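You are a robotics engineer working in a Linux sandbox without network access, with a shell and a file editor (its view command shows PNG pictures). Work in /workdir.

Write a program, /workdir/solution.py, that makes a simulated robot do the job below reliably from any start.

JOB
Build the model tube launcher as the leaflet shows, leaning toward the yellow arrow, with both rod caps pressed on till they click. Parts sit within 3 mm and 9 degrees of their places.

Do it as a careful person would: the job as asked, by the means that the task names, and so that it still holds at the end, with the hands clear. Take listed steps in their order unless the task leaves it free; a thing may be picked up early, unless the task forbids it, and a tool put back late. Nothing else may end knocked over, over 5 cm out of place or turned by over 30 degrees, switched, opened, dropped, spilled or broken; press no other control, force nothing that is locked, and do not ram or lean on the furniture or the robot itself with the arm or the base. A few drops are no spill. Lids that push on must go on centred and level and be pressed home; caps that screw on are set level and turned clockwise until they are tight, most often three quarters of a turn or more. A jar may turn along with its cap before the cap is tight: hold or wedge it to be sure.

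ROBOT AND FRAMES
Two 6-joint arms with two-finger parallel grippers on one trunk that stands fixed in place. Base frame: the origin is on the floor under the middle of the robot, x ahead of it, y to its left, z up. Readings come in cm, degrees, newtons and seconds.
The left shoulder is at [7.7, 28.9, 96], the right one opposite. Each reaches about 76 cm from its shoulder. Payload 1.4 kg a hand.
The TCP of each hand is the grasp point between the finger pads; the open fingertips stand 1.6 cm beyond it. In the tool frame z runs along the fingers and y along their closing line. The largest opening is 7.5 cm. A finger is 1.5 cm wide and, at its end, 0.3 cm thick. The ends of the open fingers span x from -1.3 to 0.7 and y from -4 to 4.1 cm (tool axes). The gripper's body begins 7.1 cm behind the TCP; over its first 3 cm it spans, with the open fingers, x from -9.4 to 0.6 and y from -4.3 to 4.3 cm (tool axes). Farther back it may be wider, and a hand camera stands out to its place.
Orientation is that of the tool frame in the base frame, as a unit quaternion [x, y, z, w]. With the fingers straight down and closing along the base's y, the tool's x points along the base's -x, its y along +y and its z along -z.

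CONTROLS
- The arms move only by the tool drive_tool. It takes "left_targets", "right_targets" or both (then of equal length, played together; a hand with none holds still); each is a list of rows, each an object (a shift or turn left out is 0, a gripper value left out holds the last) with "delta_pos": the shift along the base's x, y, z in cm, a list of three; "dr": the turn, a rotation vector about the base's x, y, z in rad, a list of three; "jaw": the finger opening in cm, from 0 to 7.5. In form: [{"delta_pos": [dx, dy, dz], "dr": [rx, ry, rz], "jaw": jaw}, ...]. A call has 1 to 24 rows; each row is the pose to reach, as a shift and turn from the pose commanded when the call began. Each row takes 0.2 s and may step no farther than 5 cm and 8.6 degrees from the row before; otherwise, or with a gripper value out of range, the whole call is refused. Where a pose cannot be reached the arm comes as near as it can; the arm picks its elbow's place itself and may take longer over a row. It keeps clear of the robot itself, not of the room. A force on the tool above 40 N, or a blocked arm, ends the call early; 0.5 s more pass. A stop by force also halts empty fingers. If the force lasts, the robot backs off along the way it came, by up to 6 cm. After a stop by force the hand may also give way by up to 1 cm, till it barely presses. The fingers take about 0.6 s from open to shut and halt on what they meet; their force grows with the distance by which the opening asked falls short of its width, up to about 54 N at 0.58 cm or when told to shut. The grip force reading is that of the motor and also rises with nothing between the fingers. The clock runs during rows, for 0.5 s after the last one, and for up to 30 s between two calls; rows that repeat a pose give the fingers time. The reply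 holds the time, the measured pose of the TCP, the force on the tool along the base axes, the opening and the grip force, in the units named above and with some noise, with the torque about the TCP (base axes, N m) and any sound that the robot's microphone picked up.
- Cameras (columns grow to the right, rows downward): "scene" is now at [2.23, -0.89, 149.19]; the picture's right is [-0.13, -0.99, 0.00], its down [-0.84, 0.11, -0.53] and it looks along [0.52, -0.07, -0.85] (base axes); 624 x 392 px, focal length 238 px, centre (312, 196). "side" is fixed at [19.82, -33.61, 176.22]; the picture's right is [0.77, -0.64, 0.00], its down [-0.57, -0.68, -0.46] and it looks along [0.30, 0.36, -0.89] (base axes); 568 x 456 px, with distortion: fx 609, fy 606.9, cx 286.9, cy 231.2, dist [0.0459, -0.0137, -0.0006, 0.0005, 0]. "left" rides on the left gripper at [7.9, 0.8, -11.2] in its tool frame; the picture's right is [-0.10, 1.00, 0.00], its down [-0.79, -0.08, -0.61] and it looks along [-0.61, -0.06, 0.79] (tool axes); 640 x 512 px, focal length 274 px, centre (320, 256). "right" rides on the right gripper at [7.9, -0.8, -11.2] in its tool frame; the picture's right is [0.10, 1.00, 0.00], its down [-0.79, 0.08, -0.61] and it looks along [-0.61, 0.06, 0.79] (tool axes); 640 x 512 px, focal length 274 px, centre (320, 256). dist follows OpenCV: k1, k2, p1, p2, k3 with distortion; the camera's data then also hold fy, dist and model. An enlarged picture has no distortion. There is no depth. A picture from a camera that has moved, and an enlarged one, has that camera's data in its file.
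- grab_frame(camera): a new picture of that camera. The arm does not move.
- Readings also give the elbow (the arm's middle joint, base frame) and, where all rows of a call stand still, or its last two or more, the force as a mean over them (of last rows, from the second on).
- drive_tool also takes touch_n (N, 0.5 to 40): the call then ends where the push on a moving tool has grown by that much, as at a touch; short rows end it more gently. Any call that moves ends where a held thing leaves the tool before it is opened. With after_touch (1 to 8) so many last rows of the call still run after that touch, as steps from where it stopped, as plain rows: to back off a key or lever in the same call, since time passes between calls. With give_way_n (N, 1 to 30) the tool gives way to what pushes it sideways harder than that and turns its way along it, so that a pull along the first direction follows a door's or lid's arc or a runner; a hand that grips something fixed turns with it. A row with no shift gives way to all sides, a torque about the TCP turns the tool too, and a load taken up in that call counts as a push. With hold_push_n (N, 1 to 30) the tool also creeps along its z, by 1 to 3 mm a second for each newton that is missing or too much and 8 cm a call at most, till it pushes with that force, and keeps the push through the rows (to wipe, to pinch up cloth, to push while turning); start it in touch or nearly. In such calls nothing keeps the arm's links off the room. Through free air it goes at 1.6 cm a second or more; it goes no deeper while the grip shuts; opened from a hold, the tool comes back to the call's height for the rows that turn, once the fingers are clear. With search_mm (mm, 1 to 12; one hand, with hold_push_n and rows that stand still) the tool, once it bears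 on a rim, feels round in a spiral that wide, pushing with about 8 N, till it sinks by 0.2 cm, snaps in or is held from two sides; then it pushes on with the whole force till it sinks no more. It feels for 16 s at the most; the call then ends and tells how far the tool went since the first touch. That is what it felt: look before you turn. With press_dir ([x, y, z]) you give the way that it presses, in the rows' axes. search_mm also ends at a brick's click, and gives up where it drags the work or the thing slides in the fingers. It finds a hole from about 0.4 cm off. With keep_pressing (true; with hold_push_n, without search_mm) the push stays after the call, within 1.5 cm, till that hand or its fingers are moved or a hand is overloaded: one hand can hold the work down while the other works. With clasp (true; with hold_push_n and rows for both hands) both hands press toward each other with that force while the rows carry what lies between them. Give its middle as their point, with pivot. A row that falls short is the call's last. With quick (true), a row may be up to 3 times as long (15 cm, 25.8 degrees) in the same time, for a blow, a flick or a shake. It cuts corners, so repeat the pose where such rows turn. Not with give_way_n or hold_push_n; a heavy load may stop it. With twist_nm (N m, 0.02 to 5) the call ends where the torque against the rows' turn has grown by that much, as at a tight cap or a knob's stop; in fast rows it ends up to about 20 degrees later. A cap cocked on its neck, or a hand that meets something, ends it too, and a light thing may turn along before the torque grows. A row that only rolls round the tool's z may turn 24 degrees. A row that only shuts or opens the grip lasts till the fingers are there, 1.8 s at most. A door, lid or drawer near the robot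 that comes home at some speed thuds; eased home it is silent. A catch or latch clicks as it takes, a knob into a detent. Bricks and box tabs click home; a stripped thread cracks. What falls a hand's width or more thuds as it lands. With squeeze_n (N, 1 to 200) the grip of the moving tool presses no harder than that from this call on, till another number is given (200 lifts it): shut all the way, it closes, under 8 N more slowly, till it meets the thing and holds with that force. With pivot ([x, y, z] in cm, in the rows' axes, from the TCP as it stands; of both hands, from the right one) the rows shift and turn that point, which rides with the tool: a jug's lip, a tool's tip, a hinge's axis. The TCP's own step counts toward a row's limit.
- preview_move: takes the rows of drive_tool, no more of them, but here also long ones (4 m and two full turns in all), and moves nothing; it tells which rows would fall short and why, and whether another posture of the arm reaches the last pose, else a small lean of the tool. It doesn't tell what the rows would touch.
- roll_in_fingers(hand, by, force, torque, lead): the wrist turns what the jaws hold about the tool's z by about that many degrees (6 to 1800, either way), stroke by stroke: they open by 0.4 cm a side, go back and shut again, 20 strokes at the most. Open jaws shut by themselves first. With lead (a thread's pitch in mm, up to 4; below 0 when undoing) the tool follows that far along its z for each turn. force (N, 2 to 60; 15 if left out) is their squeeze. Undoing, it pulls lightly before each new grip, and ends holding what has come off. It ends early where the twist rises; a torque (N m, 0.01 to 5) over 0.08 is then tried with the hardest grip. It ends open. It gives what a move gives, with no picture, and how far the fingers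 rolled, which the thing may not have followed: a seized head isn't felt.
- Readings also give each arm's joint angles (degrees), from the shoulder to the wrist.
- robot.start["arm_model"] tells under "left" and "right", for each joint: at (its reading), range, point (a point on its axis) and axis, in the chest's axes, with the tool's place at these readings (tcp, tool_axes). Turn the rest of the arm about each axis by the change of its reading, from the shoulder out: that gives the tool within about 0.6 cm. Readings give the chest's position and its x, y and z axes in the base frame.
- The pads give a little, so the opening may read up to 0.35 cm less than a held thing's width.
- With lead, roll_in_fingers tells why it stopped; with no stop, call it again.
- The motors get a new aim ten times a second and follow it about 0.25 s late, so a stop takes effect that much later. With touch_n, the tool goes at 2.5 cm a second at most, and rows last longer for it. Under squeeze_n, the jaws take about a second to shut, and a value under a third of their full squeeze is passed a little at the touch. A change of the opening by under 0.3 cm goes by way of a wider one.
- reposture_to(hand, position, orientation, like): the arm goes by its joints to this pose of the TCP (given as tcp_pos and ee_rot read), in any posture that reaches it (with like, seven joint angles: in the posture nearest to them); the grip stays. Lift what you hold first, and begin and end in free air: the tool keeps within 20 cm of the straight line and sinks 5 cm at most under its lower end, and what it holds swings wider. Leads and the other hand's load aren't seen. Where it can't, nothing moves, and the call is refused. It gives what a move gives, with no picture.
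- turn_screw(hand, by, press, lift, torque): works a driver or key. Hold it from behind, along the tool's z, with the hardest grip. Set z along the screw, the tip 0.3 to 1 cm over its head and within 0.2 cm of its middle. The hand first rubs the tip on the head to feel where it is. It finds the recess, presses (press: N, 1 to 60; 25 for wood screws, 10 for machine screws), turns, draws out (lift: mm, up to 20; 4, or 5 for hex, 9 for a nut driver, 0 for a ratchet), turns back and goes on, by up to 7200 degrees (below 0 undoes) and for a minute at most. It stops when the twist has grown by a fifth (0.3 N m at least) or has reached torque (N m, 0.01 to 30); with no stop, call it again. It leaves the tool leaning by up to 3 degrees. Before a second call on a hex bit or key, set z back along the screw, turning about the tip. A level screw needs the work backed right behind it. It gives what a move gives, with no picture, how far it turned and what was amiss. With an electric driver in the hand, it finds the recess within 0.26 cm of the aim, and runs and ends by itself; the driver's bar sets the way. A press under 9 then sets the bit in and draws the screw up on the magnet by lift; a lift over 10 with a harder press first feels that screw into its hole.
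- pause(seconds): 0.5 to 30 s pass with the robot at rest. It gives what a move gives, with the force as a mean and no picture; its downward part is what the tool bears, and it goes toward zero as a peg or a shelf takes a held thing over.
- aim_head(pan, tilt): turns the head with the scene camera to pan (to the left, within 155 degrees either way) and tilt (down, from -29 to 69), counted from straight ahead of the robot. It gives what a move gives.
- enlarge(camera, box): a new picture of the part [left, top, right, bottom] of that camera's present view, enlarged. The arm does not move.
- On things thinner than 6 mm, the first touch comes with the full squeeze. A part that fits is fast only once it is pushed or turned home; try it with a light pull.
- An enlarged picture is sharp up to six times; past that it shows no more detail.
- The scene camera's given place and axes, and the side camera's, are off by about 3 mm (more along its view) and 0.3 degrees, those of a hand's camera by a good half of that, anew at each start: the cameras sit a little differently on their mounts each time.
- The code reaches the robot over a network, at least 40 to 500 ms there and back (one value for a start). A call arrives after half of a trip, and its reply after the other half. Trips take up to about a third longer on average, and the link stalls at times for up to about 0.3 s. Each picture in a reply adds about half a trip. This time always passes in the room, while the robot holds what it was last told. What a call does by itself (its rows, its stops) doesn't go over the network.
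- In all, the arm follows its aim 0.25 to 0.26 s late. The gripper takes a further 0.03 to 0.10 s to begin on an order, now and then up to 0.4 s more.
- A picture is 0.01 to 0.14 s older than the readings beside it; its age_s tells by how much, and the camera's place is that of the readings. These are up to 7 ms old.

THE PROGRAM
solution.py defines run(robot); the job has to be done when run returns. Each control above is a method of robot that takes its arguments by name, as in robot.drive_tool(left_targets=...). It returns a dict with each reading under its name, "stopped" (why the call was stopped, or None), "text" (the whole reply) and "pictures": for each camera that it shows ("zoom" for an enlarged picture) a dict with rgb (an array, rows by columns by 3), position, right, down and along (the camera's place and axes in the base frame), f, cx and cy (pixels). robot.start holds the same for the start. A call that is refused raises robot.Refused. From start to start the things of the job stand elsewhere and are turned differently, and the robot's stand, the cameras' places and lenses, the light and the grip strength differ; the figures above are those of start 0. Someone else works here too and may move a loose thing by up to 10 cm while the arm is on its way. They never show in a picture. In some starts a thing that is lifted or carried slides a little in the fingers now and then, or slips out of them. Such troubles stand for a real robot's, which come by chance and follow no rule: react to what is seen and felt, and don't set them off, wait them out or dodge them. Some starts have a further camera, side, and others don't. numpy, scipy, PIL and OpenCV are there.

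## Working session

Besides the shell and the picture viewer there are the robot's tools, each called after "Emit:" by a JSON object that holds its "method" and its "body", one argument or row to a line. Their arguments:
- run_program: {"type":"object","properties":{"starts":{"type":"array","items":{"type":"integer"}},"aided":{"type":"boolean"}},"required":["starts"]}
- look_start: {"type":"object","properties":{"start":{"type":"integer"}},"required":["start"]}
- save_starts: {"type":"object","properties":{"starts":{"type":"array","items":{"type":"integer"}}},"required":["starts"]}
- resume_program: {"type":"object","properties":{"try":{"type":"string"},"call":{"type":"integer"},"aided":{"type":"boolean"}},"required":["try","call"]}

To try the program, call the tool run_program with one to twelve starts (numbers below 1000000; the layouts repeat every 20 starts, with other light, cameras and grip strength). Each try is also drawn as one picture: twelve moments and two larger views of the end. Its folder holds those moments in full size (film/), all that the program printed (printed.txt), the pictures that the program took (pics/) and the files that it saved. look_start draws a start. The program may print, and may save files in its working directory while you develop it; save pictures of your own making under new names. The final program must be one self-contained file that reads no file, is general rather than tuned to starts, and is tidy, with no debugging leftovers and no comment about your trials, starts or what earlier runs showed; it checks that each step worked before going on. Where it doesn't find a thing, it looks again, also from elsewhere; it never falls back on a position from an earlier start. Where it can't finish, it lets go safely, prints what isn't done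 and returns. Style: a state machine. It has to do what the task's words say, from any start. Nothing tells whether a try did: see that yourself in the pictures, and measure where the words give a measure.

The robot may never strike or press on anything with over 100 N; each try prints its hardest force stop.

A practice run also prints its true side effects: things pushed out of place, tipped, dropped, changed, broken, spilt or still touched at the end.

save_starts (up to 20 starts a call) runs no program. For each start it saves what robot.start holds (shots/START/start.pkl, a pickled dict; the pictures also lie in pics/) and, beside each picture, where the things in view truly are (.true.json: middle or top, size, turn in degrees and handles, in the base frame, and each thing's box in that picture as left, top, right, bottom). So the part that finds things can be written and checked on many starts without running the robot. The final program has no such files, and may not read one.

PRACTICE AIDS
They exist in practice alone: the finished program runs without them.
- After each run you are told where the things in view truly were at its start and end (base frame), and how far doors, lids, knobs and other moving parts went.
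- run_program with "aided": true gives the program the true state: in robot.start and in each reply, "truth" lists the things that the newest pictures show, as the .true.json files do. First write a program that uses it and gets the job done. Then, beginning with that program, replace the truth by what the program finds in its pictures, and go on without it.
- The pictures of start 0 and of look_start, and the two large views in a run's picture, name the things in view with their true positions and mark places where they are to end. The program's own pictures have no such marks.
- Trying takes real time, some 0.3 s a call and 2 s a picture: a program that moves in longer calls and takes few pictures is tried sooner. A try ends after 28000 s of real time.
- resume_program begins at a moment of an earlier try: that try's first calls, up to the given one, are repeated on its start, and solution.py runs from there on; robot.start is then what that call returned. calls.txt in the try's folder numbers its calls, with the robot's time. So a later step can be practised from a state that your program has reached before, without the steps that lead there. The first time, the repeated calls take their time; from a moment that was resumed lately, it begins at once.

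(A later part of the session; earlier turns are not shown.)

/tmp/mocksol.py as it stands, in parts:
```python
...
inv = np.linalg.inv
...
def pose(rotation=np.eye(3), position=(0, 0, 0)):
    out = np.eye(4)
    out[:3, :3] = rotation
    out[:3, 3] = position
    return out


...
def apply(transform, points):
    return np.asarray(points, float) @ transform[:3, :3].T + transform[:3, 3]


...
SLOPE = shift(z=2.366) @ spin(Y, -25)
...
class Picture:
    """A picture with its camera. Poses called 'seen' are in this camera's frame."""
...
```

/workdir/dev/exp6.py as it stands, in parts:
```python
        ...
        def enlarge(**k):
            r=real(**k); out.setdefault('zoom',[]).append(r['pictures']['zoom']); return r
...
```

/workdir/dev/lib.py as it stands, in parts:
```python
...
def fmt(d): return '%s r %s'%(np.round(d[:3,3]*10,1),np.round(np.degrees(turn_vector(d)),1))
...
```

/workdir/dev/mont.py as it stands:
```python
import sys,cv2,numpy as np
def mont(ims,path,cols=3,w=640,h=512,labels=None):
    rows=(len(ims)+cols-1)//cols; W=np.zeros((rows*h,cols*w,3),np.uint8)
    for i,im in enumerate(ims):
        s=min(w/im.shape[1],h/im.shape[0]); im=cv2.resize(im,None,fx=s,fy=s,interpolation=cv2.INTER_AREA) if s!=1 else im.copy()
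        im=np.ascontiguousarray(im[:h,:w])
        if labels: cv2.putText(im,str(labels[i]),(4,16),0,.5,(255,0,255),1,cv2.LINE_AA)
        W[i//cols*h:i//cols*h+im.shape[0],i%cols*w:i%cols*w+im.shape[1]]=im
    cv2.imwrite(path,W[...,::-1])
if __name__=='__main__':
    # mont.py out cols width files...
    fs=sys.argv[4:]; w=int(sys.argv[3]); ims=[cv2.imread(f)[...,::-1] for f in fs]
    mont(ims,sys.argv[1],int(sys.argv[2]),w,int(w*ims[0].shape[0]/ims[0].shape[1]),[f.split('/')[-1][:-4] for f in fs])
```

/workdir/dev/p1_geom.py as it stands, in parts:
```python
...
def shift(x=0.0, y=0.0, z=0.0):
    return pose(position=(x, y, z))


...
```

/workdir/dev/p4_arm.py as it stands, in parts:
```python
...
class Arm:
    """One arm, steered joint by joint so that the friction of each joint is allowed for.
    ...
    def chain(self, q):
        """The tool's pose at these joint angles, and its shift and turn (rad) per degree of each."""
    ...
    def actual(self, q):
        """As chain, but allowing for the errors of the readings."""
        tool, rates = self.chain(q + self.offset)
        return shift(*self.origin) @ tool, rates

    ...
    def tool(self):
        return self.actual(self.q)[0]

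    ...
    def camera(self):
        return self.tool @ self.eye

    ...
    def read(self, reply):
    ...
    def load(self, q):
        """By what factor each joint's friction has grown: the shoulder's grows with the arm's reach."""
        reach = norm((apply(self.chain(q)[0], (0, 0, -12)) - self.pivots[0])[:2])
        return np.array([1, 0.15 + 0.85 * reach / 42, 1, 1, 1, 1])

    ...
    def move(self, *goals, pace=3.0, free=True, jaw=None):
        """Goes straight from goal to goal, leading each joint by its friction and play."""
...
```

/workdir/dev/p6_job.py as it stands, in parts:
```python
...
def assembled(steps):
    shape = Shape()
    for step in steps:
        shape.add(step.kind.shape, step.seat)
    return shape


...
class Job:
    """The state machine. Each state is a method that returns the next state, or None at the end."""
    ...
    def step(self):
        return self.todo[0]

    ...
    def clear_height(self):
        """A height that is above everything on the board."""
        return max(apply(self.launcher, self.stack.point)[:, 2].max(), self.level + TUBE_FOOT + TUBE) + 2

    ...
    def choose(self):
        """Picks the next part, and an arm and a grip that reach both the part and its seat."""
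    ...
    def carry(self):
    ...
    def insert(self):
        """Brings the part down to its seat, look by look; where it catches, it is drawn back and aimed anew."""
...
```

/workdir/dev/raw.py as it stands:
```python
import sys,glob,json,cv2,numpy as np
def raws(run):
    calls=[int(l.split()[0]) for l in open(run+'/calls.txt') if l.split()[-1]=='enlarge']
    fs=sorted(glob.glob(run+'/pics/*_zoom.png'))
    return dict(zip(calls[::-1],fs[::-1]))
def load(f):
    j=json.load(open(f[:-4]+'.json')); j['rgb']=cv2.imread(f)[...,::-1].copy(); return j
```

View /workdir/runs/029_start53/film.png

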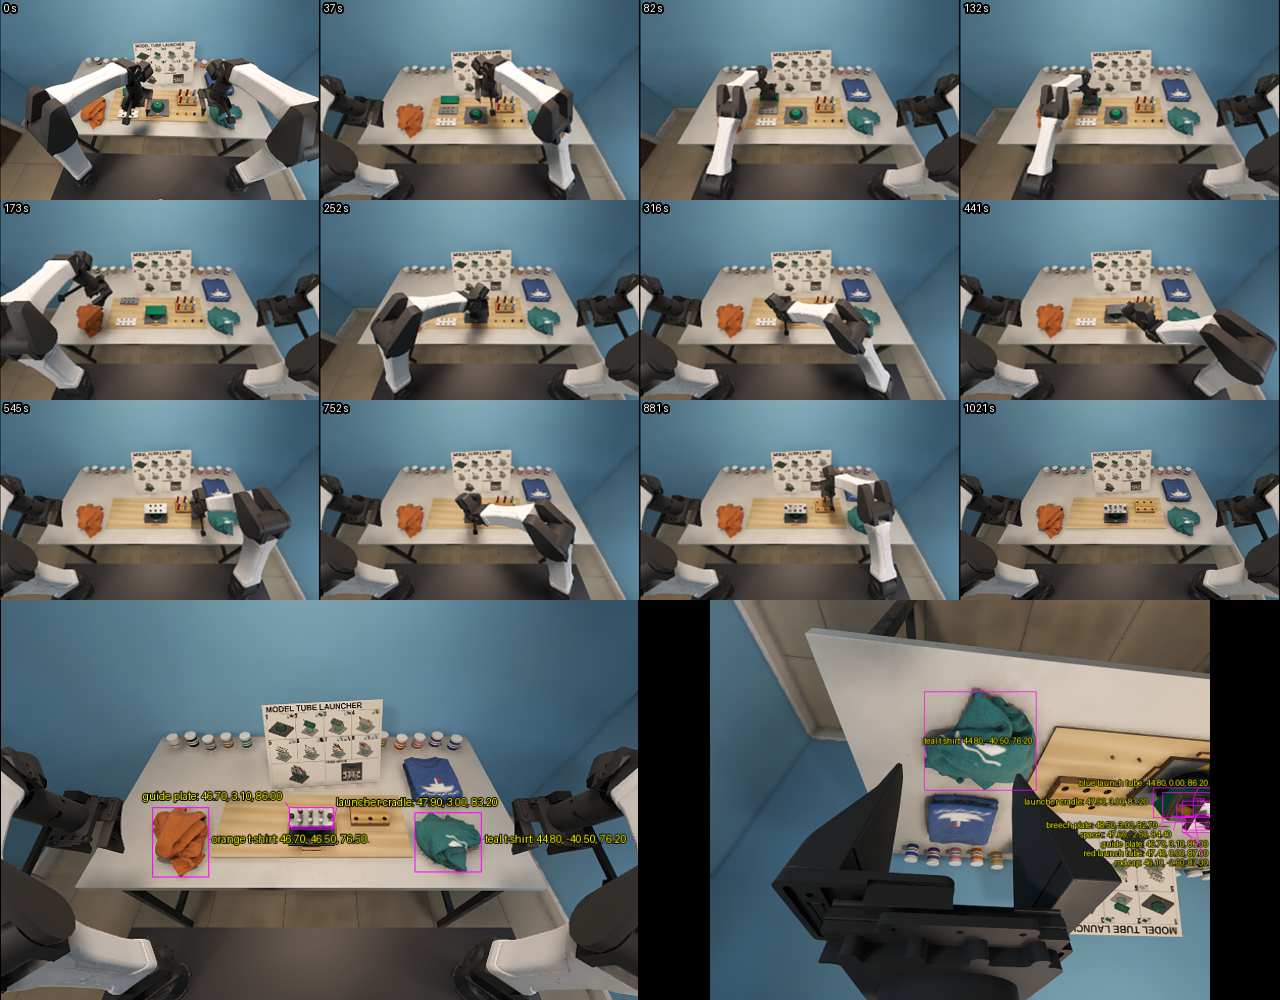

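```bash
cd /workdir; python3 - <<'E'
import pickle,numpy as np
np.set_printoptions(precision=1,suppress=True,linewidth=190)
L=pickle.load(open('/workdir/runs/029_start53/log.pkl','rb'))
for l in L:
    if 62<=l['call']<=121: print(l['call'],l['side'],l['q'],l['order']-l['motor'],l['rows'],l['state'][:8],np.array(l['r'][l['side']+'_tcp_pos']),l['r'][l['side']+'_ft_force'])
E
python3 dev/mont.py pics/m0.png 3 520 runs/029_start53/f0{68,77,81,83,85,89}.jpg
```

```text
62 left [ -1.2  15.9  82.8  69.7  78.9 -54.5] [-0.7 -0.9  0.2 -1.7  1.1  1.1] 18 survey b [42.7 31.2 99.2] [3.7, 0.1, 2.1]
63 left [-35.7   0.8  99.4  70.   82.1 -31.9] [-0.3 -0.9 -0.9  0.6  1.1  0.9] 17 survey b [28.7 46.4 99.5] [1.3, 0.5, -1.0]
66 left [  6.3  58.5  30.2  83.5  77.9 -72.8] [ 0.2  0.9 -0.7  0.6 -1.3 -1.1] 17 approach [56.6 24.9 91.8] [-4.3, -0.1, -1.1]
67 left [  8.   70.1  35.2  67.7  77.3 -79.7] [ 0.5  1.5 -0.2 -2.   1.   0.8] 16 approach [59.8 22.9 79.8] [-5.0, 0.7, 0.3]
69 left [  8.   73.1  35.   66.6  77.1 -80.1] [-0.1  2.  -0.6 -1.7  0.1  0.2] 8 approach [59.5 23.1 77.1] [-3.1, -0.2, -0.1]
71 left [  7.8  73.7  35.2  66.   77.1 -79.6] [-0.5  1.7  1.2 -3.2  0.1  0.4] 6 approach [59.4 23.3 76.6] [-3.0, 0.1, 3.4]
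72 left [  7.7  73.1  36.2  64.3  77.1 -80.2] [-0.4 -2.1  0.2 -1.5  0.  -0.4] 5 approach [60.  23.2 76.8] [5.2, -0.9, -0.6]
73 left [  7.7  73.3  35.8  64.5  77.1 -80.2] [-0.1 -0.5  0.3 -0.5  0.  -0. ] 3 close br [60.  23.2 76.7] [0.9, -0.8, 0.6]
74 left [  7.7  72.6  32.5  69.8  77.1 -80.2] [-0.1  2.1 -3.4  1.9  0.  -0. ] 9 close br [59.5 23.2 78.9] [-4.5, 0.7, -0.3]
75 left [ 22.7  31.6  78.1  48.7  86.2 -64.9] [ 1.4 -1.1  0.9 -1.8 -0.7  1.2] 17 carry br [51.5 14.  92.7] [3.1, 2.0, 1.5]
76 left [ 39.6  25.8  91.2  35.9  94.7 -50.4] [ 0.4  2.3  1.2 -1.2 -0.3 -0.2] 16 carry br [44.7  4.1 91.7] [-0.9, 1.0, 3.0]
78 left [ 40.   25.8  91.8  34.7  95.5 -50.6] [ 0.4  1.7  2.2 -1.6  0.  -0.3] 7 carry br [44.8  3.9 91.5] [-0.7, 0.1, 4.1]
80 left [ 40.2  25.7  92.6  34.3  95.5 -50.7] [ 0.3  1.8  1.5 -1.2  0.  -0.2] 10 carry br [44.6  4.  91.2] [-0.2, 0.7, 3.4]
82 left [ 40.2  25.8  94.2  34.6  95.9 -50.8] [ 0.2  1.5 -0.1 -1.4 -0.4 -0.1] 10 carry br [43.9  4.6 90.1] [0.3, 0.4, 0.5]
84 left [ 41.5  29.1  93.4  32.   98.6 -50.8] [ 0.5  1.6 -1.7 -1.9  1.5 -0.9] 7 insert b [44.5  3.7 88.6] [-2.9, 3.2, -0.2]
86 left [ 41.4  30.1  92.   32.   99.2 -50.2] [-0.7  2.3 -1.6 -2.2  1.2  0.6] 7 insert b [45.1  3.6 88.7] [-6.2, 3.3, 1.8]
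88 left [ 41.3  30.1  90.9  33.2  99.5 -48.3] [-0.5 -0.  -1.5  0.9  1.1  0.7] 7 insert b [45.2  3.7 89.2] [-2.1, 1.7, -1.7]
90 left [ 40.8  27.3  97.1  26.9  98.8 -49.8] [-0.5 -2.1  0.8 -1.5 -1.1 -0.7] 18 insert b [45.   4.1 88.8] [3.2, -2.7, -0.6]
92 left [ 40.8  27.3  96.7  27.4  98.7 -49.4] [-0.6 -0.2 -1.3  0.7 -1.2  0.5] 4 insert b [45.   4.1 88.8] [-2.3, 1.0, -0.7]
94 left [ 40.7  28.1  96.2  27.4  98.4 -49.8] [-0.8  2.2 -0.9 -2.9 -1.1 -1. ] 7 insert b [45.2  4.  88.5] [-6.9, 3.8, 3.2]
96 left [ 40.7  28.5  94.9  29.1  98.  -49.8] [-0.5  1.5 -1.8  1.5 -0.9  0. ] 7 insert b [45.1  3.9 88.6] [-2.8, 2.9, -0.7]
98 left [ 40.7  27.6  96.4  27.2  98.3 -49.1] [-0.  -2.2  1.  -1.4  1.4  0.3] 8 insert b [45.1  4.  88.8] [2.8, -1.9, 0.8]
100 left [ 40.6  28.1  96.6  26.6  98.9 -49.8] [-0.6  2.1  1.2 -2.4  0.7 -0.9] 7 insert b [45.3  4.2 88.4] [-1.5, 0.2, 4.1]
102 left [ 40.1  27.1  97.2  27.1  97.  -51.3] [-0.4 -2.   0.8  1.  -0.9 -0.7] 7 insert b [45.1  4.3 88.8] [2.6, -3.0, -0.8]
104 left [ 40.1  26.7  97.7  26.8  96.5 -52.4] [-0.  -2.   0.9 -1.8 -0.8 -1. ] 7 insert b [45.   4.2 88.8] [2.2, -2.8, -0.2]
106 left [ 40.1  27.3  97.5  26.2  96.9 -52.6] [-0.8  2.3  0.  -2.5  0.8 -1.1] 7 insert b [45.3  4.2 88.5] [-4.2, 1.3, 3.9]
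108 left [ 40.   27.1  96.7  28.   96.7 -52.6] [-0.5 -1.9 -1.7  1.  -1.  -0. ] 7 insert b [45.1  4.3 89. ] [0.4, 0.6, -1.5]
110 left [ 40.   26.8  97.7  26.4  96.8 -52.2] [-0.1 -1.9  0.7 -1.4  1.2  0.6] 7 insert b [45.2  4.2 88.9] [3.2, -2.4, -0.7]
112 left [ 39.9  28.3  97.5  25.2  97.  -52.4] [-0.6  1.5 -1.2 -1.4 -0.1 -1.1] 7 insert b [45.6  4.2 88. ] [-1.5, 2.2, 0.5]
114 left [ 39.2  31.4  97.3  22.   96.9 -53.4] [-0.5  1.4 -1.1 -1.5 -1.2 -0.6] 7 insert b [46.6  4.1 86. ] [-3.0, 2.2, 0.6]
116 left [ 38.3  34.6  96.7  19.3  96.1 -54.3] [-0.5  1.6 -1.3 -1.3 -1.3 -0.8] 7 insert b [47.5  4.1 84.2] [-3.6, 2.6, 1.0]
118 left [ 37.8  36.8  96.1  17.7  95.8 -54.8] [-0.6  1.9 -1.5 -1.3 -1.4 -0.8] 6 insert b [48.1  4.  83. ] [-3.6, 2.5, 2.1]
120 left [ 37.8  36.8  96.2  17.6  95.9 -54.8] [-0.1 -0.1 -0.3 -0.1 -0.2 -0. ] 3 release  [48.1  4.  83.1] [0.7, 0.3, -0.3]
121 left [ 39.5  29.9  97.4  23.4  96.9 -53. ] [ 0.5 -2.2  1.2  1.   1.   0.5] 9 release  [46.1  4.  87.1] [2.7, -2.3, -0.8]
```

View /workdir/pics/m0.png

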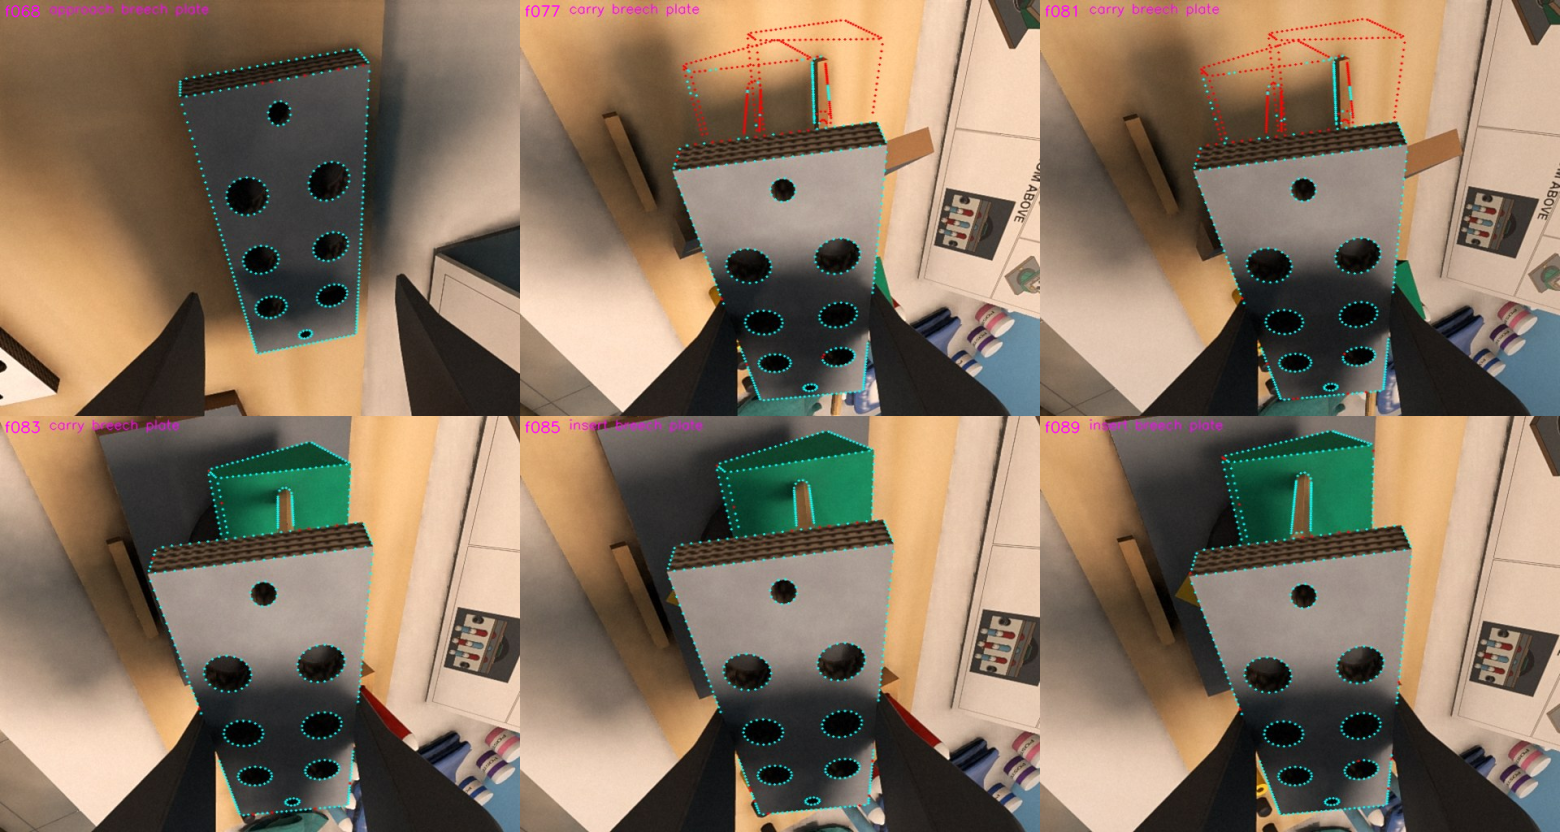

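```bash
cd /workdir; sed -n 72,84p runs/029_start53/calls.txt; ls runs/029_start53/pics | grep png | sed -n 120,215p | tr '\n' ' '; python3 -c "
import sys; sys.path.insert(0,'dev')
from raw import *
R=raws('runs/029_start53'); print({c:R[c][-12:] for c in (68,70,77,79,81,83)})"
```

```text
72 199.4 s drive_tool
73 201.3 s drive_tool
74 203.8 s drive_tool
75 208.0 s drive_tool
76 211.9 s drive_tool
77 212.0 s enlarge
78 214.9 s drive_tool
79 215.1 s enlarge
80 218.7 s drive_tool
81 218.8 s enlarge
82 222.2 s drive_tool
83 222.4 s enlarge
84 224.8 s drive_tool
380_zoom.png 382_zoom.png 388_zoom.png 390_zoom.png 392_zoom.png 394_zoom.png 396_zoom.png 399_zoom.png 401_zoom.png 404_zoom.png 407_zoom.png 409_zoom.png 415_zoom.png 418_zoom.png 420_zoom.png 422_zoom.png 424_zoom.png 426_zoom.png 428_zoom.png 431_zoom.png 434_zoom.png 436_zoom.png 443_zoom.png 445_zoom.png 447_zoom.png 449_zoom.png 451_zoom.png 453_zoom.png 455_zoom.png 457_zoom.png 460_zoom.png 463_zoom.png 465_zoom.png 472_zoom.png 474_zoom.png 476_zoom.png 478_zoom.png 480_zoom.png 482_zoom.png 484_zoom.png 487_zoom.png 491_zoom.png 493_zoom.png 500_zoom.png 502_zoom.png 504_zoom.png 506_zoom.png 508_zoom.png 510_zoom.png 512_zoom.png 515_zoom.png 519_zoom.png 522_zoom.png 524_zoom.png 527_zoom.png 532_zoom.png {68: '088_zoom.png', 70: '090_zoom.png', 77: '099_zoom.png', 79: '101_zoom.png', 81: '103_zoom.png', 83: '105_zoom.png'}
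```

```bash
cd /workdir; r=runs/029_start53; python3 dev/mont.py pics/m0.png 2 780 $r/pics/099_zoom.png $r/pics/103_zoom.png $r/pics/105_zoom.png $r/pics/084_zoom.png; ls $r/pics | grep png | sed -n 22,40p | tr '\n' ' '; cat $r/printed.txt | tail -5; ls $r $r/film | grep -v jpg | tr '\n' ' '
```

```text
075_zoom.png 079_zoom.png 083_zoom.png 084_zoom.png 088_zoom.png 090_zoom.png 099_zoom.png 101_zoom.png 103_zoom.png 105_zoom.png 108_zoom.png 110_zoom.png 112_zoom.png 114_zoom.png 116_zoom.png 119_zoom.png 121_zoom.png 123_zoom.png 125_zoom.png Trouble: dropped
Trouble: the spacer is not in its place
Trouble: dropped
Trouble: the rod cap is not in its place
Done. The cradle is 1.2 degrees off the arrow.
runs/029_start53: calls.txt events.pkl film film.png fits.pkl log.pkl log.txt pics printed.txt solution.py state018.pkl state038.pkl state058.pkl state065.pkl state122.pkl state148.pkl state167.pkl state171.pkl state183.pkl state209.pkl state237.pkl state259.pkl state283.pkl state306.pkl state333.pkl state359.pkl state385.pkl state413.pkl state439.pkl state466.pkl  runs/029_start53/film: 00_0s.png 01_37s.png 02_82s.png 03_132s.png 04_173s.png 05_252s.png 06_316s.png 07_441s.png 08_545s.png 09_752s.png 10_881s.png 11_1021s.png 
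```

View /workdir/pics/m0.png

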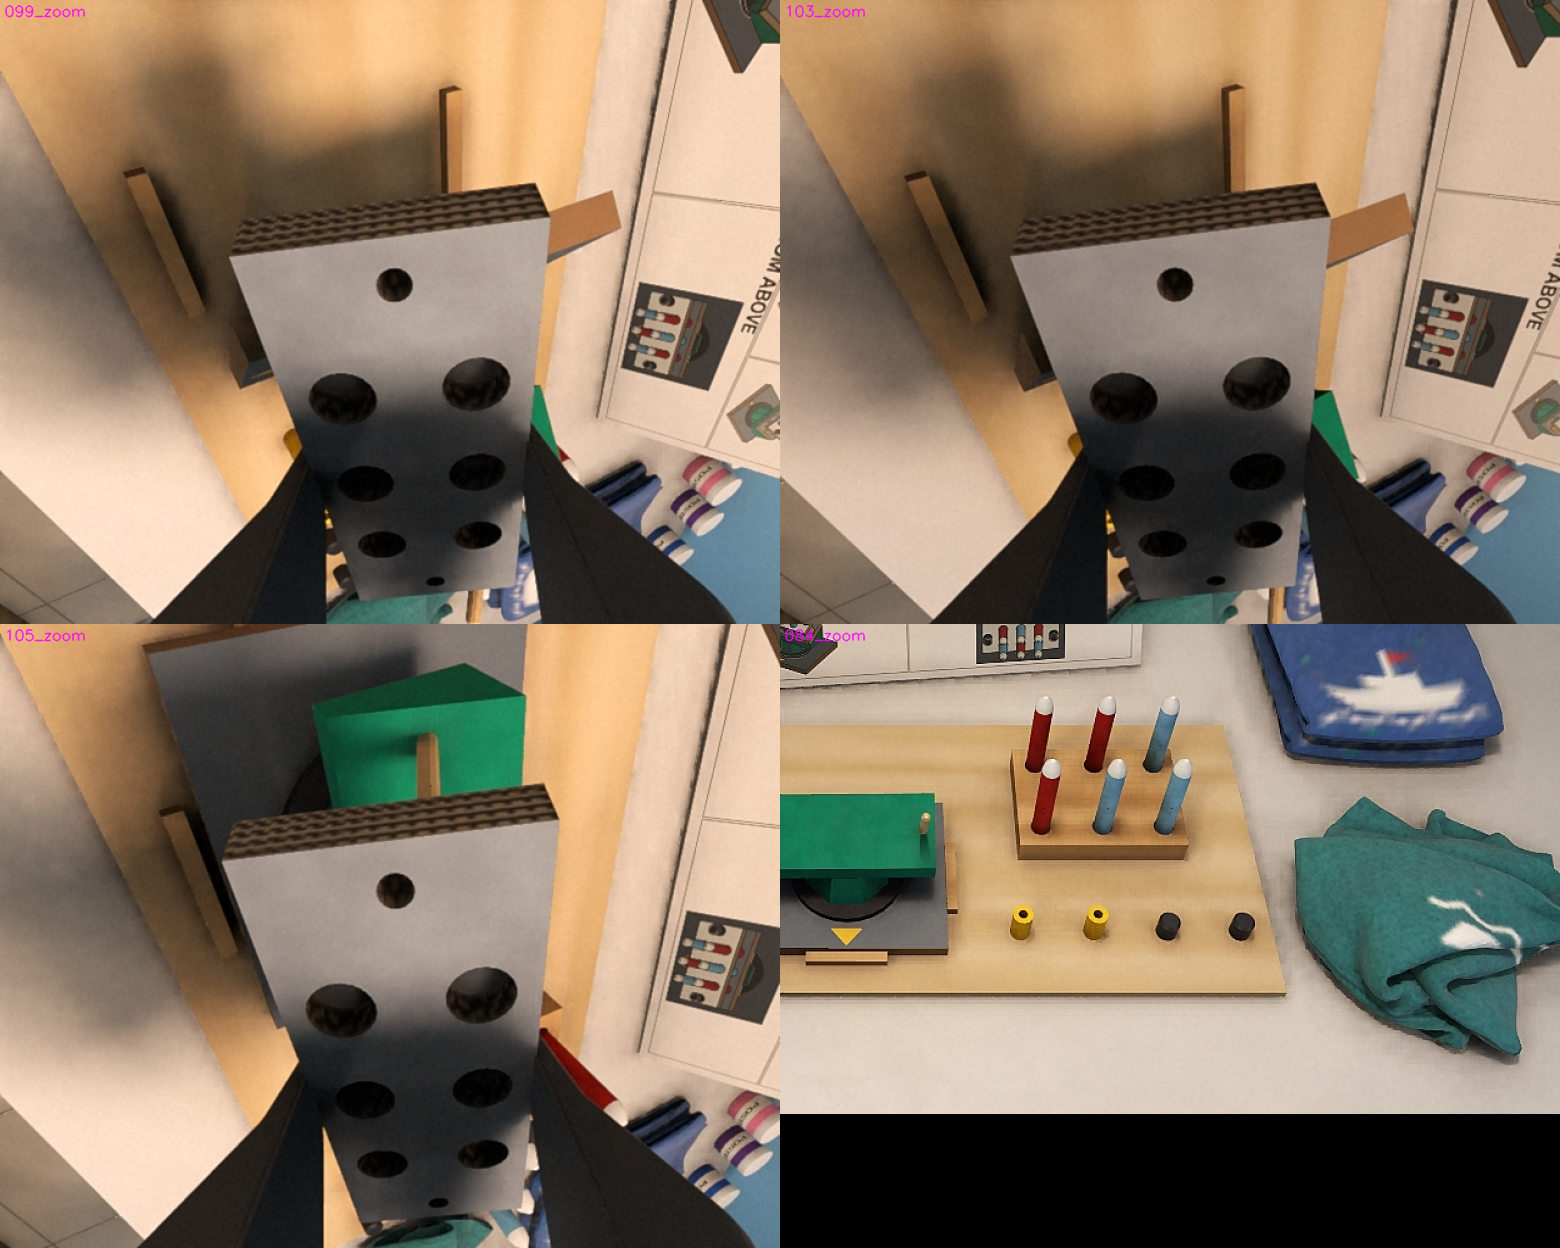

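```bash
cd /workdir/dev; cat > t_way.py <<'E'
from lib import *
run='/workdir/runs/029_start53'
S=pickle.load(open(run+'/state065.pkl','rb')); L={l['call']:l for l in pickle.load(open(run+'/log.pkl','rb'))}
class R: start=S['start']; Refused=Exception
j=Job(R); j.mount,j.launcher,j.rack=S['mount'],S['launcher'],S['rack']
for a,d in zip(j.arms,S['arms']): vars(a).update(d)
kinds = {k.name: k for k in globals().copy().values() if isinstance(k, Kind)}
j.loose = {kinds[k]: v for k, v in S['loose'].items()}
j.built, j.todo = j.todo[:S['built']], j.todo[S['built']:]; j.stack=assembled(j.built)
j.take_arm=lambda a: setattr(j,'arm',a)
j.choose(); a=j.arm; print(a.side,fmt(j.hold),fmt(j.grip),fmt(inv(j.step.seat)@j.seat), j.launcher[:3,3], j.clear_height(), a.offset, a.origin)
j.held=inv(j.hold); a.q=L[74]['q']; a.motor=L[74]['motor']; a.order=L[74]['order']
def play(orders,jaw=None):
    for o in orders:
        t=a.actual(o-a.centre)[0]; p=apply(t@j.held,j.step.kind.shape.point); print(o,t[:3,3],'low',p[p[:,2].argmin()])
    raise SystemExit
a.play=play
print(apply(j.launcher@SLOPE,[(0,5.6,6.2),(0,-5.6,6.2)]))
j.carry()
E
python3 t_way.py
```

```text
left [-0.   5.  18.5] r [119.3 119.3 -15.7] [-2.8  5.  22.2] r [116.8 114.7  -7. ] [0. 0. 0.] r [ 0. -0.  0.] [48.6   2.55 79.15] 89.23623297340411 [ 0.    0.    0.   -2.97 -0.87 -2.93] [-0.98 -0.09 -0.13]
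[[45.96  8.16 87.12]
 [46.09 -3.04 87.18]]
[  7.79  74.34  31.39  70.78  78.06 -79.46] [59.15 23.07 77.34] low [56.47 16.32 75.12]
[  7.79  75.45  22.77  78.48  78.17 -79.37] [59.12 23.1  80.15] low [56.44 16.36 77.92]
[  7.79  67.92  23.78  80.15  78.2  -79.27] [59.68 23.04 86.52] low [57.2  16.26 84.15]
[  7.79  65.14  23.78  81.35  78.24 -79.16] [59.57 23.06 89.01] low [57.16 16.27 86.59]
[  7.79  62.83  23.78  82.13  78.27 -79.06] [59.46 23.09 91.08] low [57.14 16.28 88.62]
[  7.79  61.1   23.78  82.59  78.3  -78.97] [59.39 23.1  92.63] low [57.13 16.29 90.14]
[  7.79  60.02  23.78  82.82  78.32 -78.91] [59.34 23.11 93.59] low [57.12 16.29 91.09]
[  7.79  59.66  23.78  82.89  78.32 -78.89] [59.33 23.12 93.92] low [57.12 16.3  91.41]
[  8.21  59.88  24.68  80.36  78.22 -78.97] [60.06 22.58 93.52] low [57.86 28.39 90.99]
[ 10.36  50.21  43.13  69.97  79.08 -76.76] [58.73 20.93 93.6 ] low [56.56 26.74 91.02]
[ 12.56  44.82  53.21  63.94  79.94 -74.57] [57.41 19.32 93.53] low [55.27 25.12 90.9 ]
[ 14.83  40.72  60.7   59.26  80.91 -72.36] [56.12 17.73 93.46] low [54.01 23.52 90.8 ]
[ 17.15  37.4   66.68  55.37  81.97 -70.13] [54.85 16.18 93.41] low [52.77 21.96 90.71]
[ 19.51  34.64  71.57  52.08  83.12 -67.91] [53.63 14.66 93.37] low [51.58 20.44 90.62]
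[ 21.87  32.35  75.62  49.27  84.33 -65.74] [52.45 13.2  93.33] low [50.43 18.97 90.54]
[ 24.2   30.44  78.96  46.86  85.58 -63.63] [51.33 11.81 93.3 ] low [49.34 17.57 90.48]
[ 26.48  28.87  81.71  44.81  86.85 -61.61] [50.27 10.49 93.27] low [48.3  16.24 90.42]
[ 28.66  27.61  83.95  43.07  88.11 -59.7 ] [49.27  9.25 93.25] low [47.33 14.99 90.37]
[ 30.73  26.6   85.75  41.62  89.34 -57.92] [48.35  8.1  93.24] low [46.43 13.83 90.32]
[ 32.65  25.81  87.18  40.42  90.51 -56.29] [47.5   7.05 93.22] low [45.61 12.77 90.28]
[ 34.4   25.22  88.28  39.45  91.6  -54.82] [46.75  6.1  93.22] low [44.87 11.82 90.25]
[ 35.95  24.78  89.12  38.66  92.59 -53.52] [46.08  5.27 93.21] low [44.22 10.99 90.22]
[ 37.29  24.47  89.75  38.05  93.46 -52.41] [45.51  4.55 93.21] low [43.66 10.27 90.2 ]
[ 38.41  24.26  90.19  37.58  94.18 -51.49] [45.03  3.96 93.2 ] low [43.2   9.67 90.19]
[ 39.29  24.12  90.5   37.24  94.76 -50.78] [44.66  3.5  93.2 ] low [42.84  9.21 90.17]
[ 39.92  24.03  90.7   37.01  95.18 -50.26] [44.39  3.16 93.2 ] low [42.58  8.87 90.16]
[ 40.3   23.98  90.81  36.87  95.44 -49.95] [44.23  2.96 93.2 ] low [42.43  8.67 90.16]
[ 40.43  23.97  90.85  36.83  95.52 -49.84] [44.18  2.9  93.2 ] low [42.37  8.6  90.16]
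[ 40.04  27.37  90.75  36.96  94.5  -50.59] [44.07  3.07 90.51] low [42.32 -3.74 87.62]
[ 40.04  27.9   91.99  35.33  94.5  -50.59] [44.03  3.1  89.62] low [42.28 -3.7  86.72]
[ 40.04  28.07  92.45  34.71  94.5  -50.59] [44.02  3.11 89.32] low [42.27 -3.69 86.42]
[ 40.04  28.07  92.45  34.71  94.5  -50.59] [44.02  3.11 89.32] low [42.27 -3.69 86.42]
```

```bash
cd /workdir; cp solution.py /tmp/sol_drop.py; cat > solution.py <<'E'
def run(robot):
    robot.enlarge(camera='scene', box=[230, 110, 390, 210])
    robot.grab_frame(camera='left')
E
```

```text
(no output)
```

Emit:
{"method": "resume_program", "body": {
  "try": "029_start53",
  "call": 75
}}

```text
start 53: the program ran to its end; ended at 209 s after 2 calls; force stops 0; side effects: tl breech is still touched; picture: runs/030_start53/film.png
truly, at the start (base frame, cm): launcher cradle middle [59.6, 22.0, 78.4], turned -90.0 degrees; breech plate middle [51.9, 22.0, 75.5], turned -90.0 degrees; spacer middle [44.0, -10.0, 76.1], turned -90.0 degrees; spacer middle [44.0, -15.5, 76.1], turned -90.0 degrees; guide plate middle [43.1, 22.0, 75.3], turned -90.0 degrees; red launch tube middle [58.0, -12.0, 80.3], turned -90.0 degrees; blue launch tube middle [58.0, -21.6, 80.3], turned -90.0 degrees; red launch tube middle [58.0, -16.8, 80.3], turned -90.0 degrees; blue launch tube middle [52.0, -16.8, 80.3], turned -90.0 degrees; red launch tube middle [52.0, -12.0, 80.3], turned -90.0 degrees; blue launch tube middle [52.0, -21.6, 80.3], turned -90.0 degrees; rod cap middle [44.0, -21.0, 75.6], turned -90.0 degrees; rod cap middle [44.0, -26.5, 75.6], turned -90.0 degrees; launcher mount middle [48.5, 3.0, 77.7], turned -90.0 degrees; teal t-shirt middle [44.8, -40.5, 76.2], its own corners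 (two of the hem, then the upper outer ends) [[49.9, -38.2, 74.3], [44.4, -41.1, 74.2], [41.6, -34.3, 74.1], [49.2, -52.0, 74.1]], the middle of its top edge [40.3, -44.0, 74.2], 22% lying open; launcher board middle [51.5, 3.0, 75.5], turned -90.0 degrees
truly, at the end (base frame, cm): launcher cradle middle [47.6, 2.7, 83.0], turned -86.0 degrees; breech plate middle [47.7, 15.0, 87.0], turned -89.0 degrees; spacer middle [44.0, -10.0, 76.1], turned -90.0 degrees; spacer middle [44.0, -15.5, 76.1], turned -90.0 degrees; guide plate middle [43.1, 22.0, 75.3], turned -90.0 degrees; red launch tube middle [58.0, -12.0, 80.3], turned -90.0 degrees; blue launch tube middle [58.0, -21.6, 80.3], turned -90.0 degrees; red launch tube middle [58.0, -16.8, 80.3], turned -90.0 degrees; blue launch tube middle [52.0, -16.8, 80.3], turned -90.0 degrees; red launch tube middle [52.0, -12.0, 80.3], turned -90.0 degrees; blue launch tube middle [52.0, -21.6, 80.3], turned -90.0 degrees; rod cap middle [44.0, -21.0, 75.6], turned -90.0 degrees; rod cap middle [44.0, -26.5, 75.6], turned -90.0 degrees; launcher mount middle [48.5, 2.9, 77.8], turned -90.0 degrees; launcher board middle [51.5, 3.0, 75.5], turned -90.0 degrees; teal t-shirt middle [44.8, -40.5, 76.2], its own corners (two of the hem, then the upper outer ends) [[49.9, -38.2, 74.3], [44.4, -41.1, 74.2], [41.6, -34.3, 74.1], [49.2, -52.0, 74.1]], the middle of its top edge [40.3, -44.0, 74.2], 22% lying open
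```

```bash
cd /workdir; ls runs/030_start53/pics runs/030_start53/film; cat runs/030_start53/calls.txt | tail -4; for f in $(ls runs/030_start53/pics/*left.json | tail -2); do echo $f; cut -c1-300 $f | tr -d '\n ' | cut -c1-300; echo; done; python3 dev/mont.py pics/m0.png 2 780 $(ls runs/030_start53/pics/*.png | tail -2)
```

```text
runs/030_start53/film:
00_0s.png
01_13s.png
02_29s.png
03_46s.png
04_75s.png
05_87s.png
06_99s.png
07_124s.png
08_142s.png
09_164s.png
10_189s.png
11_209s.png

runs/030_start53/pics:
098_zoom.json
098_zoom.png
099_left.json
099_left.png
74 203.8 s drive_tool
75 208.0 s drive_tool
76 208.2 s enlarge
77 208.4 s grab_frame
runs/030_start53/pics/099_left.json
{"position":[48.25,24.27,100.8],"right":[0.9532,-0.0312,0.3008],"down":[-0.2455,-0.6607,0.7094],"along":[0.1766,-0.75,-0.6374],"f":274.0,"cx":320.0,"cy":256.0,"age_s":0.015}
```

View /workdir/pics/m0.png

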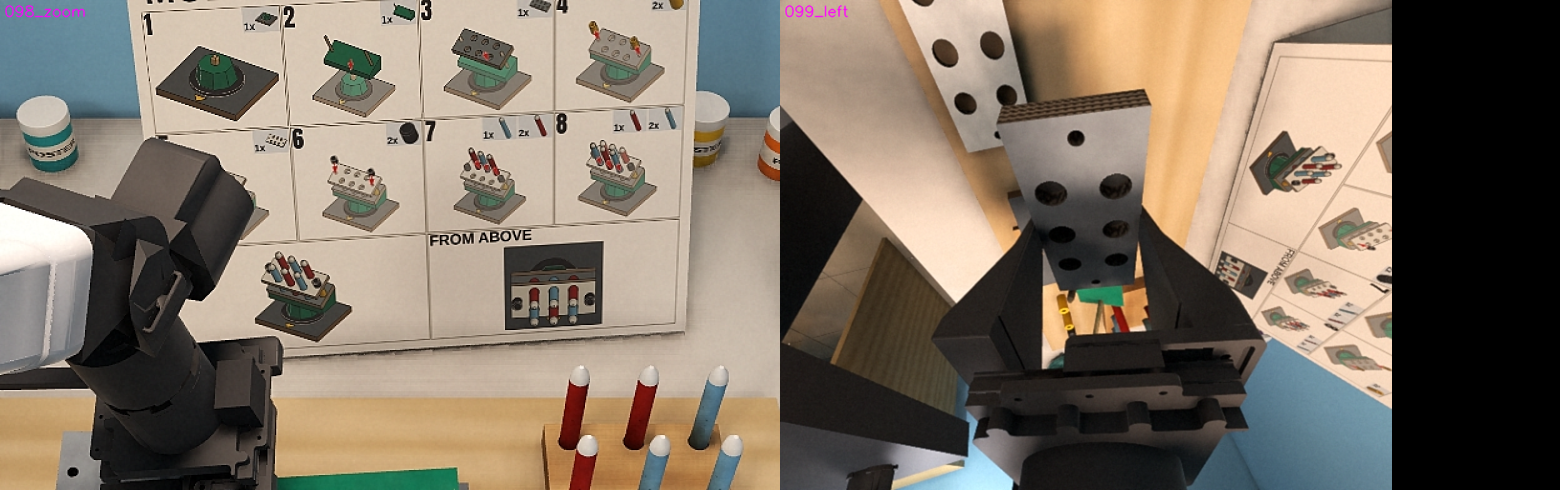

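```bash
cd /workdir/dev; cat > t_way2.py <<'E'
from lib import *
run='/workdir/runs/029_start53'
S=pickle.load(open(run+'/state065.pkl','rb')); L={l['call']:l for l in pickle.load(open(run+'/log.pkl','rb'))}
class R: start=S['start']; Refused=Exception
a=Arm(R,'left'); eye0=a.eye; print('eye',fmt(eye0)); vars(a).update(S['arms'][0]); print('eye',fmt(a.eye))
pic=Picture(load('/workdir/runs/030_start53/pics/099_left.png')); t=pic.camera@inv(eye0); print('tool from camera',fmt(t))
for c in (74,75,76):
    r=L[c]['r']; told=pose(Rotation.from_quat(r['left_ee_rot']).as_matrix(), r['left_tcp_pos']); print(c,'told',fmt(told),'actual',fmt(a.actual(L[c]['q'])[0]),'chain',fmt(a.chain(L[c]['q'])[0]), r['left_joint angles'])
F={f['call']:f for f in pickle.load(open(run+'/fits.pkl','rb')) if not f.get('stack')}
held=a.eye@F[77]['seen']; print('held',fmt(held))
mid=(0,0,.7)
print('plate by camera',apply(pic.camera@F[77]['seen'],mid),'by actual',apply(a.actual(L[75]['q'])[0]@held,mid))
print(S['mount'][:3,3])
E
python3 t_way2.py
```

```text
eye [  77.6    7.6 -112.9] r [-28.5 -31.3  91.7]
eye [  79.     6.6 -112.4] r [-28.5 -31.3  91.8]
tool from camera [508.4 144.8 915.3] r [111.1 115.2   5.4]
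74 told [594.5 231.7 788.8] r [117.1 120.2 -11. ] actual [599.  227.1 787.9] r [118.5 114.8  -8.7] chain [594.3 232.3 788. ] r [117.2 120.3 -10.9] [7.8, 72.5, 0.0, 32.5, 69.8, 77.0, -80.2]
75 told [515.  140.2 927.2] r [110.3 113.6   6.1] actual [517.7 133.1 929.8] r [111.3 108.4   7.2] chain [515.2 141.  926.6] r [110.3 113.6   6. ] [22.8, 31.5, 0.0, 78.1, 48.7, 86.3, -64.8]
76 told [446.9  40.8 916.6] r [107.3 109.3   9.8] actual [447.1  31.3 919.7] r [108.1 104.5   9.8] chain [447.3  41.5 916. ] r [107.3 109.4   9.8] [39.7, 25.7, 0.0, 91.2, 35.9, 94.8, -50.4]
held [-0.2 -0.2 19.9] r [-119.1 -118.4   14.1]
plate by camera [51.3  13.92 90.44] by actual [52.22 12.81 91.83]
[48.67  2.58 74.63]
```

```bash
cd /workdir; cat > solution.py <<'E'
def run(robot):
    def show(r): print(r['clock'], r['left_tcp_pos'], r['left_joint angles'], r['left_ft_force'], [(t['name'][:6], t.get('centre')) for t in r.get('truth', []) if 'breech' in t['name']])
    show(robot.start)
    for _ in range(4):
        show(robot.pause(seconds=0.5)); r = robot.grab_frame(camera='left'); print([(t['name'][:6], t.get('centre')) for t in r.get('truth', []) if 'breech' in t['name']])
E
```

```text
(no output)
```

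Emit:
{"method": "resume_program", "body": {
  "try": "029_start53",
  "call": 75,
  "aided": true
}}

```text
start 53: the program ran to its end; ended at 214 s after 8 calls; force stops 0; side effects: tl breech is still touched; picture: runs/031_start53/film.png
truly, at the start (base frame, cm): launcher cradle middle [59.6, 22.0, 78.4], turned -90.0 degrees; breech plate middle [51.9, 22.0, 75.5], turned -90.0 degrees; spacer middle [44.0, -10.0, 76.1], turned -90.0 degrees; spacer middle [44.0, -15.5, 76.1], turned -90.0 degrees; guide plate middle [43.1, 22.0, 75.3], turned -90.0 degrees; red launch tube middle [58.0, -12.0, 80.3], turned -90.0 degrees; blue launch tube middle [58.0, -21.6, 80.3], turned -90.0 degrees; red launch tube middle [58.0, -16.8, 80.3], turned -90.0 degrees; blue launch tube middle [52.0, -16.8, 80.3], turned -90.0 degrees; red launch tube middle [52.0, -12.0, 80.3], turned -90.0 degrees; blue launch tube middle [52.0, -21.6, 80.3], turned -90.0 degrees; rod cap middle [44.0, -21.0, 75.6], turned -90.0 degrees; rod cap middle [44.0, -26.5, 75.6], turned -90.0 degrees; launcher mount middle [48.5, 3.0, 77.7], turned -90.0 degrees; teal t-shirt middle [44.8, -40.5, 76.2], its own corners (two of the hem, then the upper outer ends) [[49.9, -38.2, 74.3], [44.4, -41.1, 74.2], [41.6, -34.3, 74.1], [49.2, -52.0, 74.1]], the middle of its top edge [40.3, -44.0, 74.2], 22% lying open; launcher board middle [51.5, 3.0, 75.5], turned -90.0 degrees
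truly, at the end (base frame, cm): launcher cradle middle [47.7, 2.9, 82.9], turned -89.0 degrees; breech plate middle [50.8, 12.7, 91.1], turned -89.0 degrees; spacer middle [44.0, -10.0, 76.1], turned -90.0 degrees; spacer middle [44.0, -15.5, 76.1], turned -90.0 degrees; guide plate middle [43.1, 22.0, 75.3], turned -90.0 degrees; red launch tube middle [58.0, -12.0, 80.3], turned -90.0 degrees; blue launch tube middle [58.0, -21.6, 80.3], turned -90.0 degrees; red launch tube middle [58.0, -16.8, 80.3], turned -90.0 degrees; blue launch tube middle [52.0, -16.8, 80.3], turned -90.0 degrees; red launch tube middle [52.0, -12.0, 80.3], turned -90.0 degrees; blue launch tube middle [52.0, -21.6, 80.3], turned -90.0 degrees; rod cap middle [44.0, -21.0, 75.6], turned -90.0 degrees; rod cap middle [44.0, -26.5, 75.6], turned -90.0 degrees; launcher mount middle [48.5, 2.9, 77.7], turned -90.0 degrees; launcher board middle [51.5, 3.0, 75.5], turned -90.0 degrees; teal t-shirt middle [44.8, -40.5, 76.2], its own corners (two of the hem, then the upper outer ends) [[49.9, -38.2, 74.3], [44.4, -41.1, 74.2], [41.6, -34.3, 74.1], [49.2, -52.0, 74.1]], the middle of its top edge [40.3, -44.0, 74.2], 22% lying open
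208.0 [51.48, 14.02, 92.74] [22.8, 31.5, 0.0, 78.1, 48.7, 86.3, -64.8] [3.3, 1.2, 1.2] [('breech', [47.6, 15.1, 86.9])]
209.2 [50.03, 14.19, 91.11] [23.3, 31.5, 0.0, 80.9, 48.9, 86.5, -64.4] [-3.2, 2.4, -1.9] [('breech', [49.1, 14.0, 88.8])]
[('breech', [49.5, 13.8, 89.3])]
210.6 [50.42, 13.61, 91.65] [23.8, 31.5, 0.0, 80.0, 48.5, 86.4, -64.2] [-0.1, 1.8, -1.6] [('breech', [50.8, 12.7, 91.0])]
[('breech', [50.8, 12.7, 91.0])]
212.0 [50.43, 13.59, 91.68] [23.8, 31.5, 0.0, 80.0, 48.5, 86.4, -64.1] [-0.8, 1.4, -0.6] [('breech', [50.8, 12.7, 91.0])]
[('breech', [50.8, 12.7, 91.0])]
213.4 [50.42, 13.57, 91.71] [23.8, 31.5, 0.0, 80.0, 48.5, 86.4, -64.1] [-1.3, 0.7, -1.3] [('breech', [50.8, 12.7, 91.1])]
[('breech', [50.8, 12.7, 91.1])]
```

```bash
cd /workdir; cat > dev/exp_lag.py <<'E'
import pickle
np.set_printoptions(precision=1, suppress=True, linewidth=170)
def run(robot):
    run='/workdir/runs/029_start53'
    S=pickle.load(open(run+'/state065.pkl','rb')); L={l['call']:l for l in pickle.load(open(run+'/log.pkl','rb'))}
    F={f['call']:f for f in pickle.load(open(run+'/fits.pkl','rb')) if not f.get('stack')}
    class R:
        start=S['start']; Refused=robot.Refused
        def drive_tool(s,**k):
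            r=robot.drive_tool(**k); s.r=r; return r
    rb=R(); a=Arm(rb,'left'); vars(a).update(S['arms'][0]); a.read(robot.start); a.order=L[74]['order']; held=a.eye@F[77]['seen']
    def show(tag,r):
        a.read(r); t=[t['centre'] for t in r.get('truth',[]) if 'breech' in t['name']]
        p=apply(a.tool@held,(0,0,.7)); print(tag,r['clock'],a.motor,p,'err',np.array(t[0])-p if t else None)
    def go(tag,*g,**k):
        a.move(*g,free=False,**k); show(tag,rb.r); show('   ',robot.pause(seconds=0.5))
    show('start',robot.start)
    PLAN(a,go,show)
def PLAN(a,go,show):
    up=shift(z=13)@a.tool; far=a.actual(np.array([22.7,31.6,78.1,48.7,86.2,-64.9]))[0]; far=shift(z=3)@far
    go('up',up,pace=3.5); go('across',far,pace=3.5); go('back',shift(x=-2)@up,pace=3.5); go('across',far,pace=3.5)
    go('side',shift(-15,20,0)@far,pace=3.5); go('ret',far,pace=3.5)
E
cat dev/p1_geom.py dev/p2_models.py dev/p3_fit.py dev/p4_arm.py dev/exp_lag.py > solution.py
```

```text
(no output)
```

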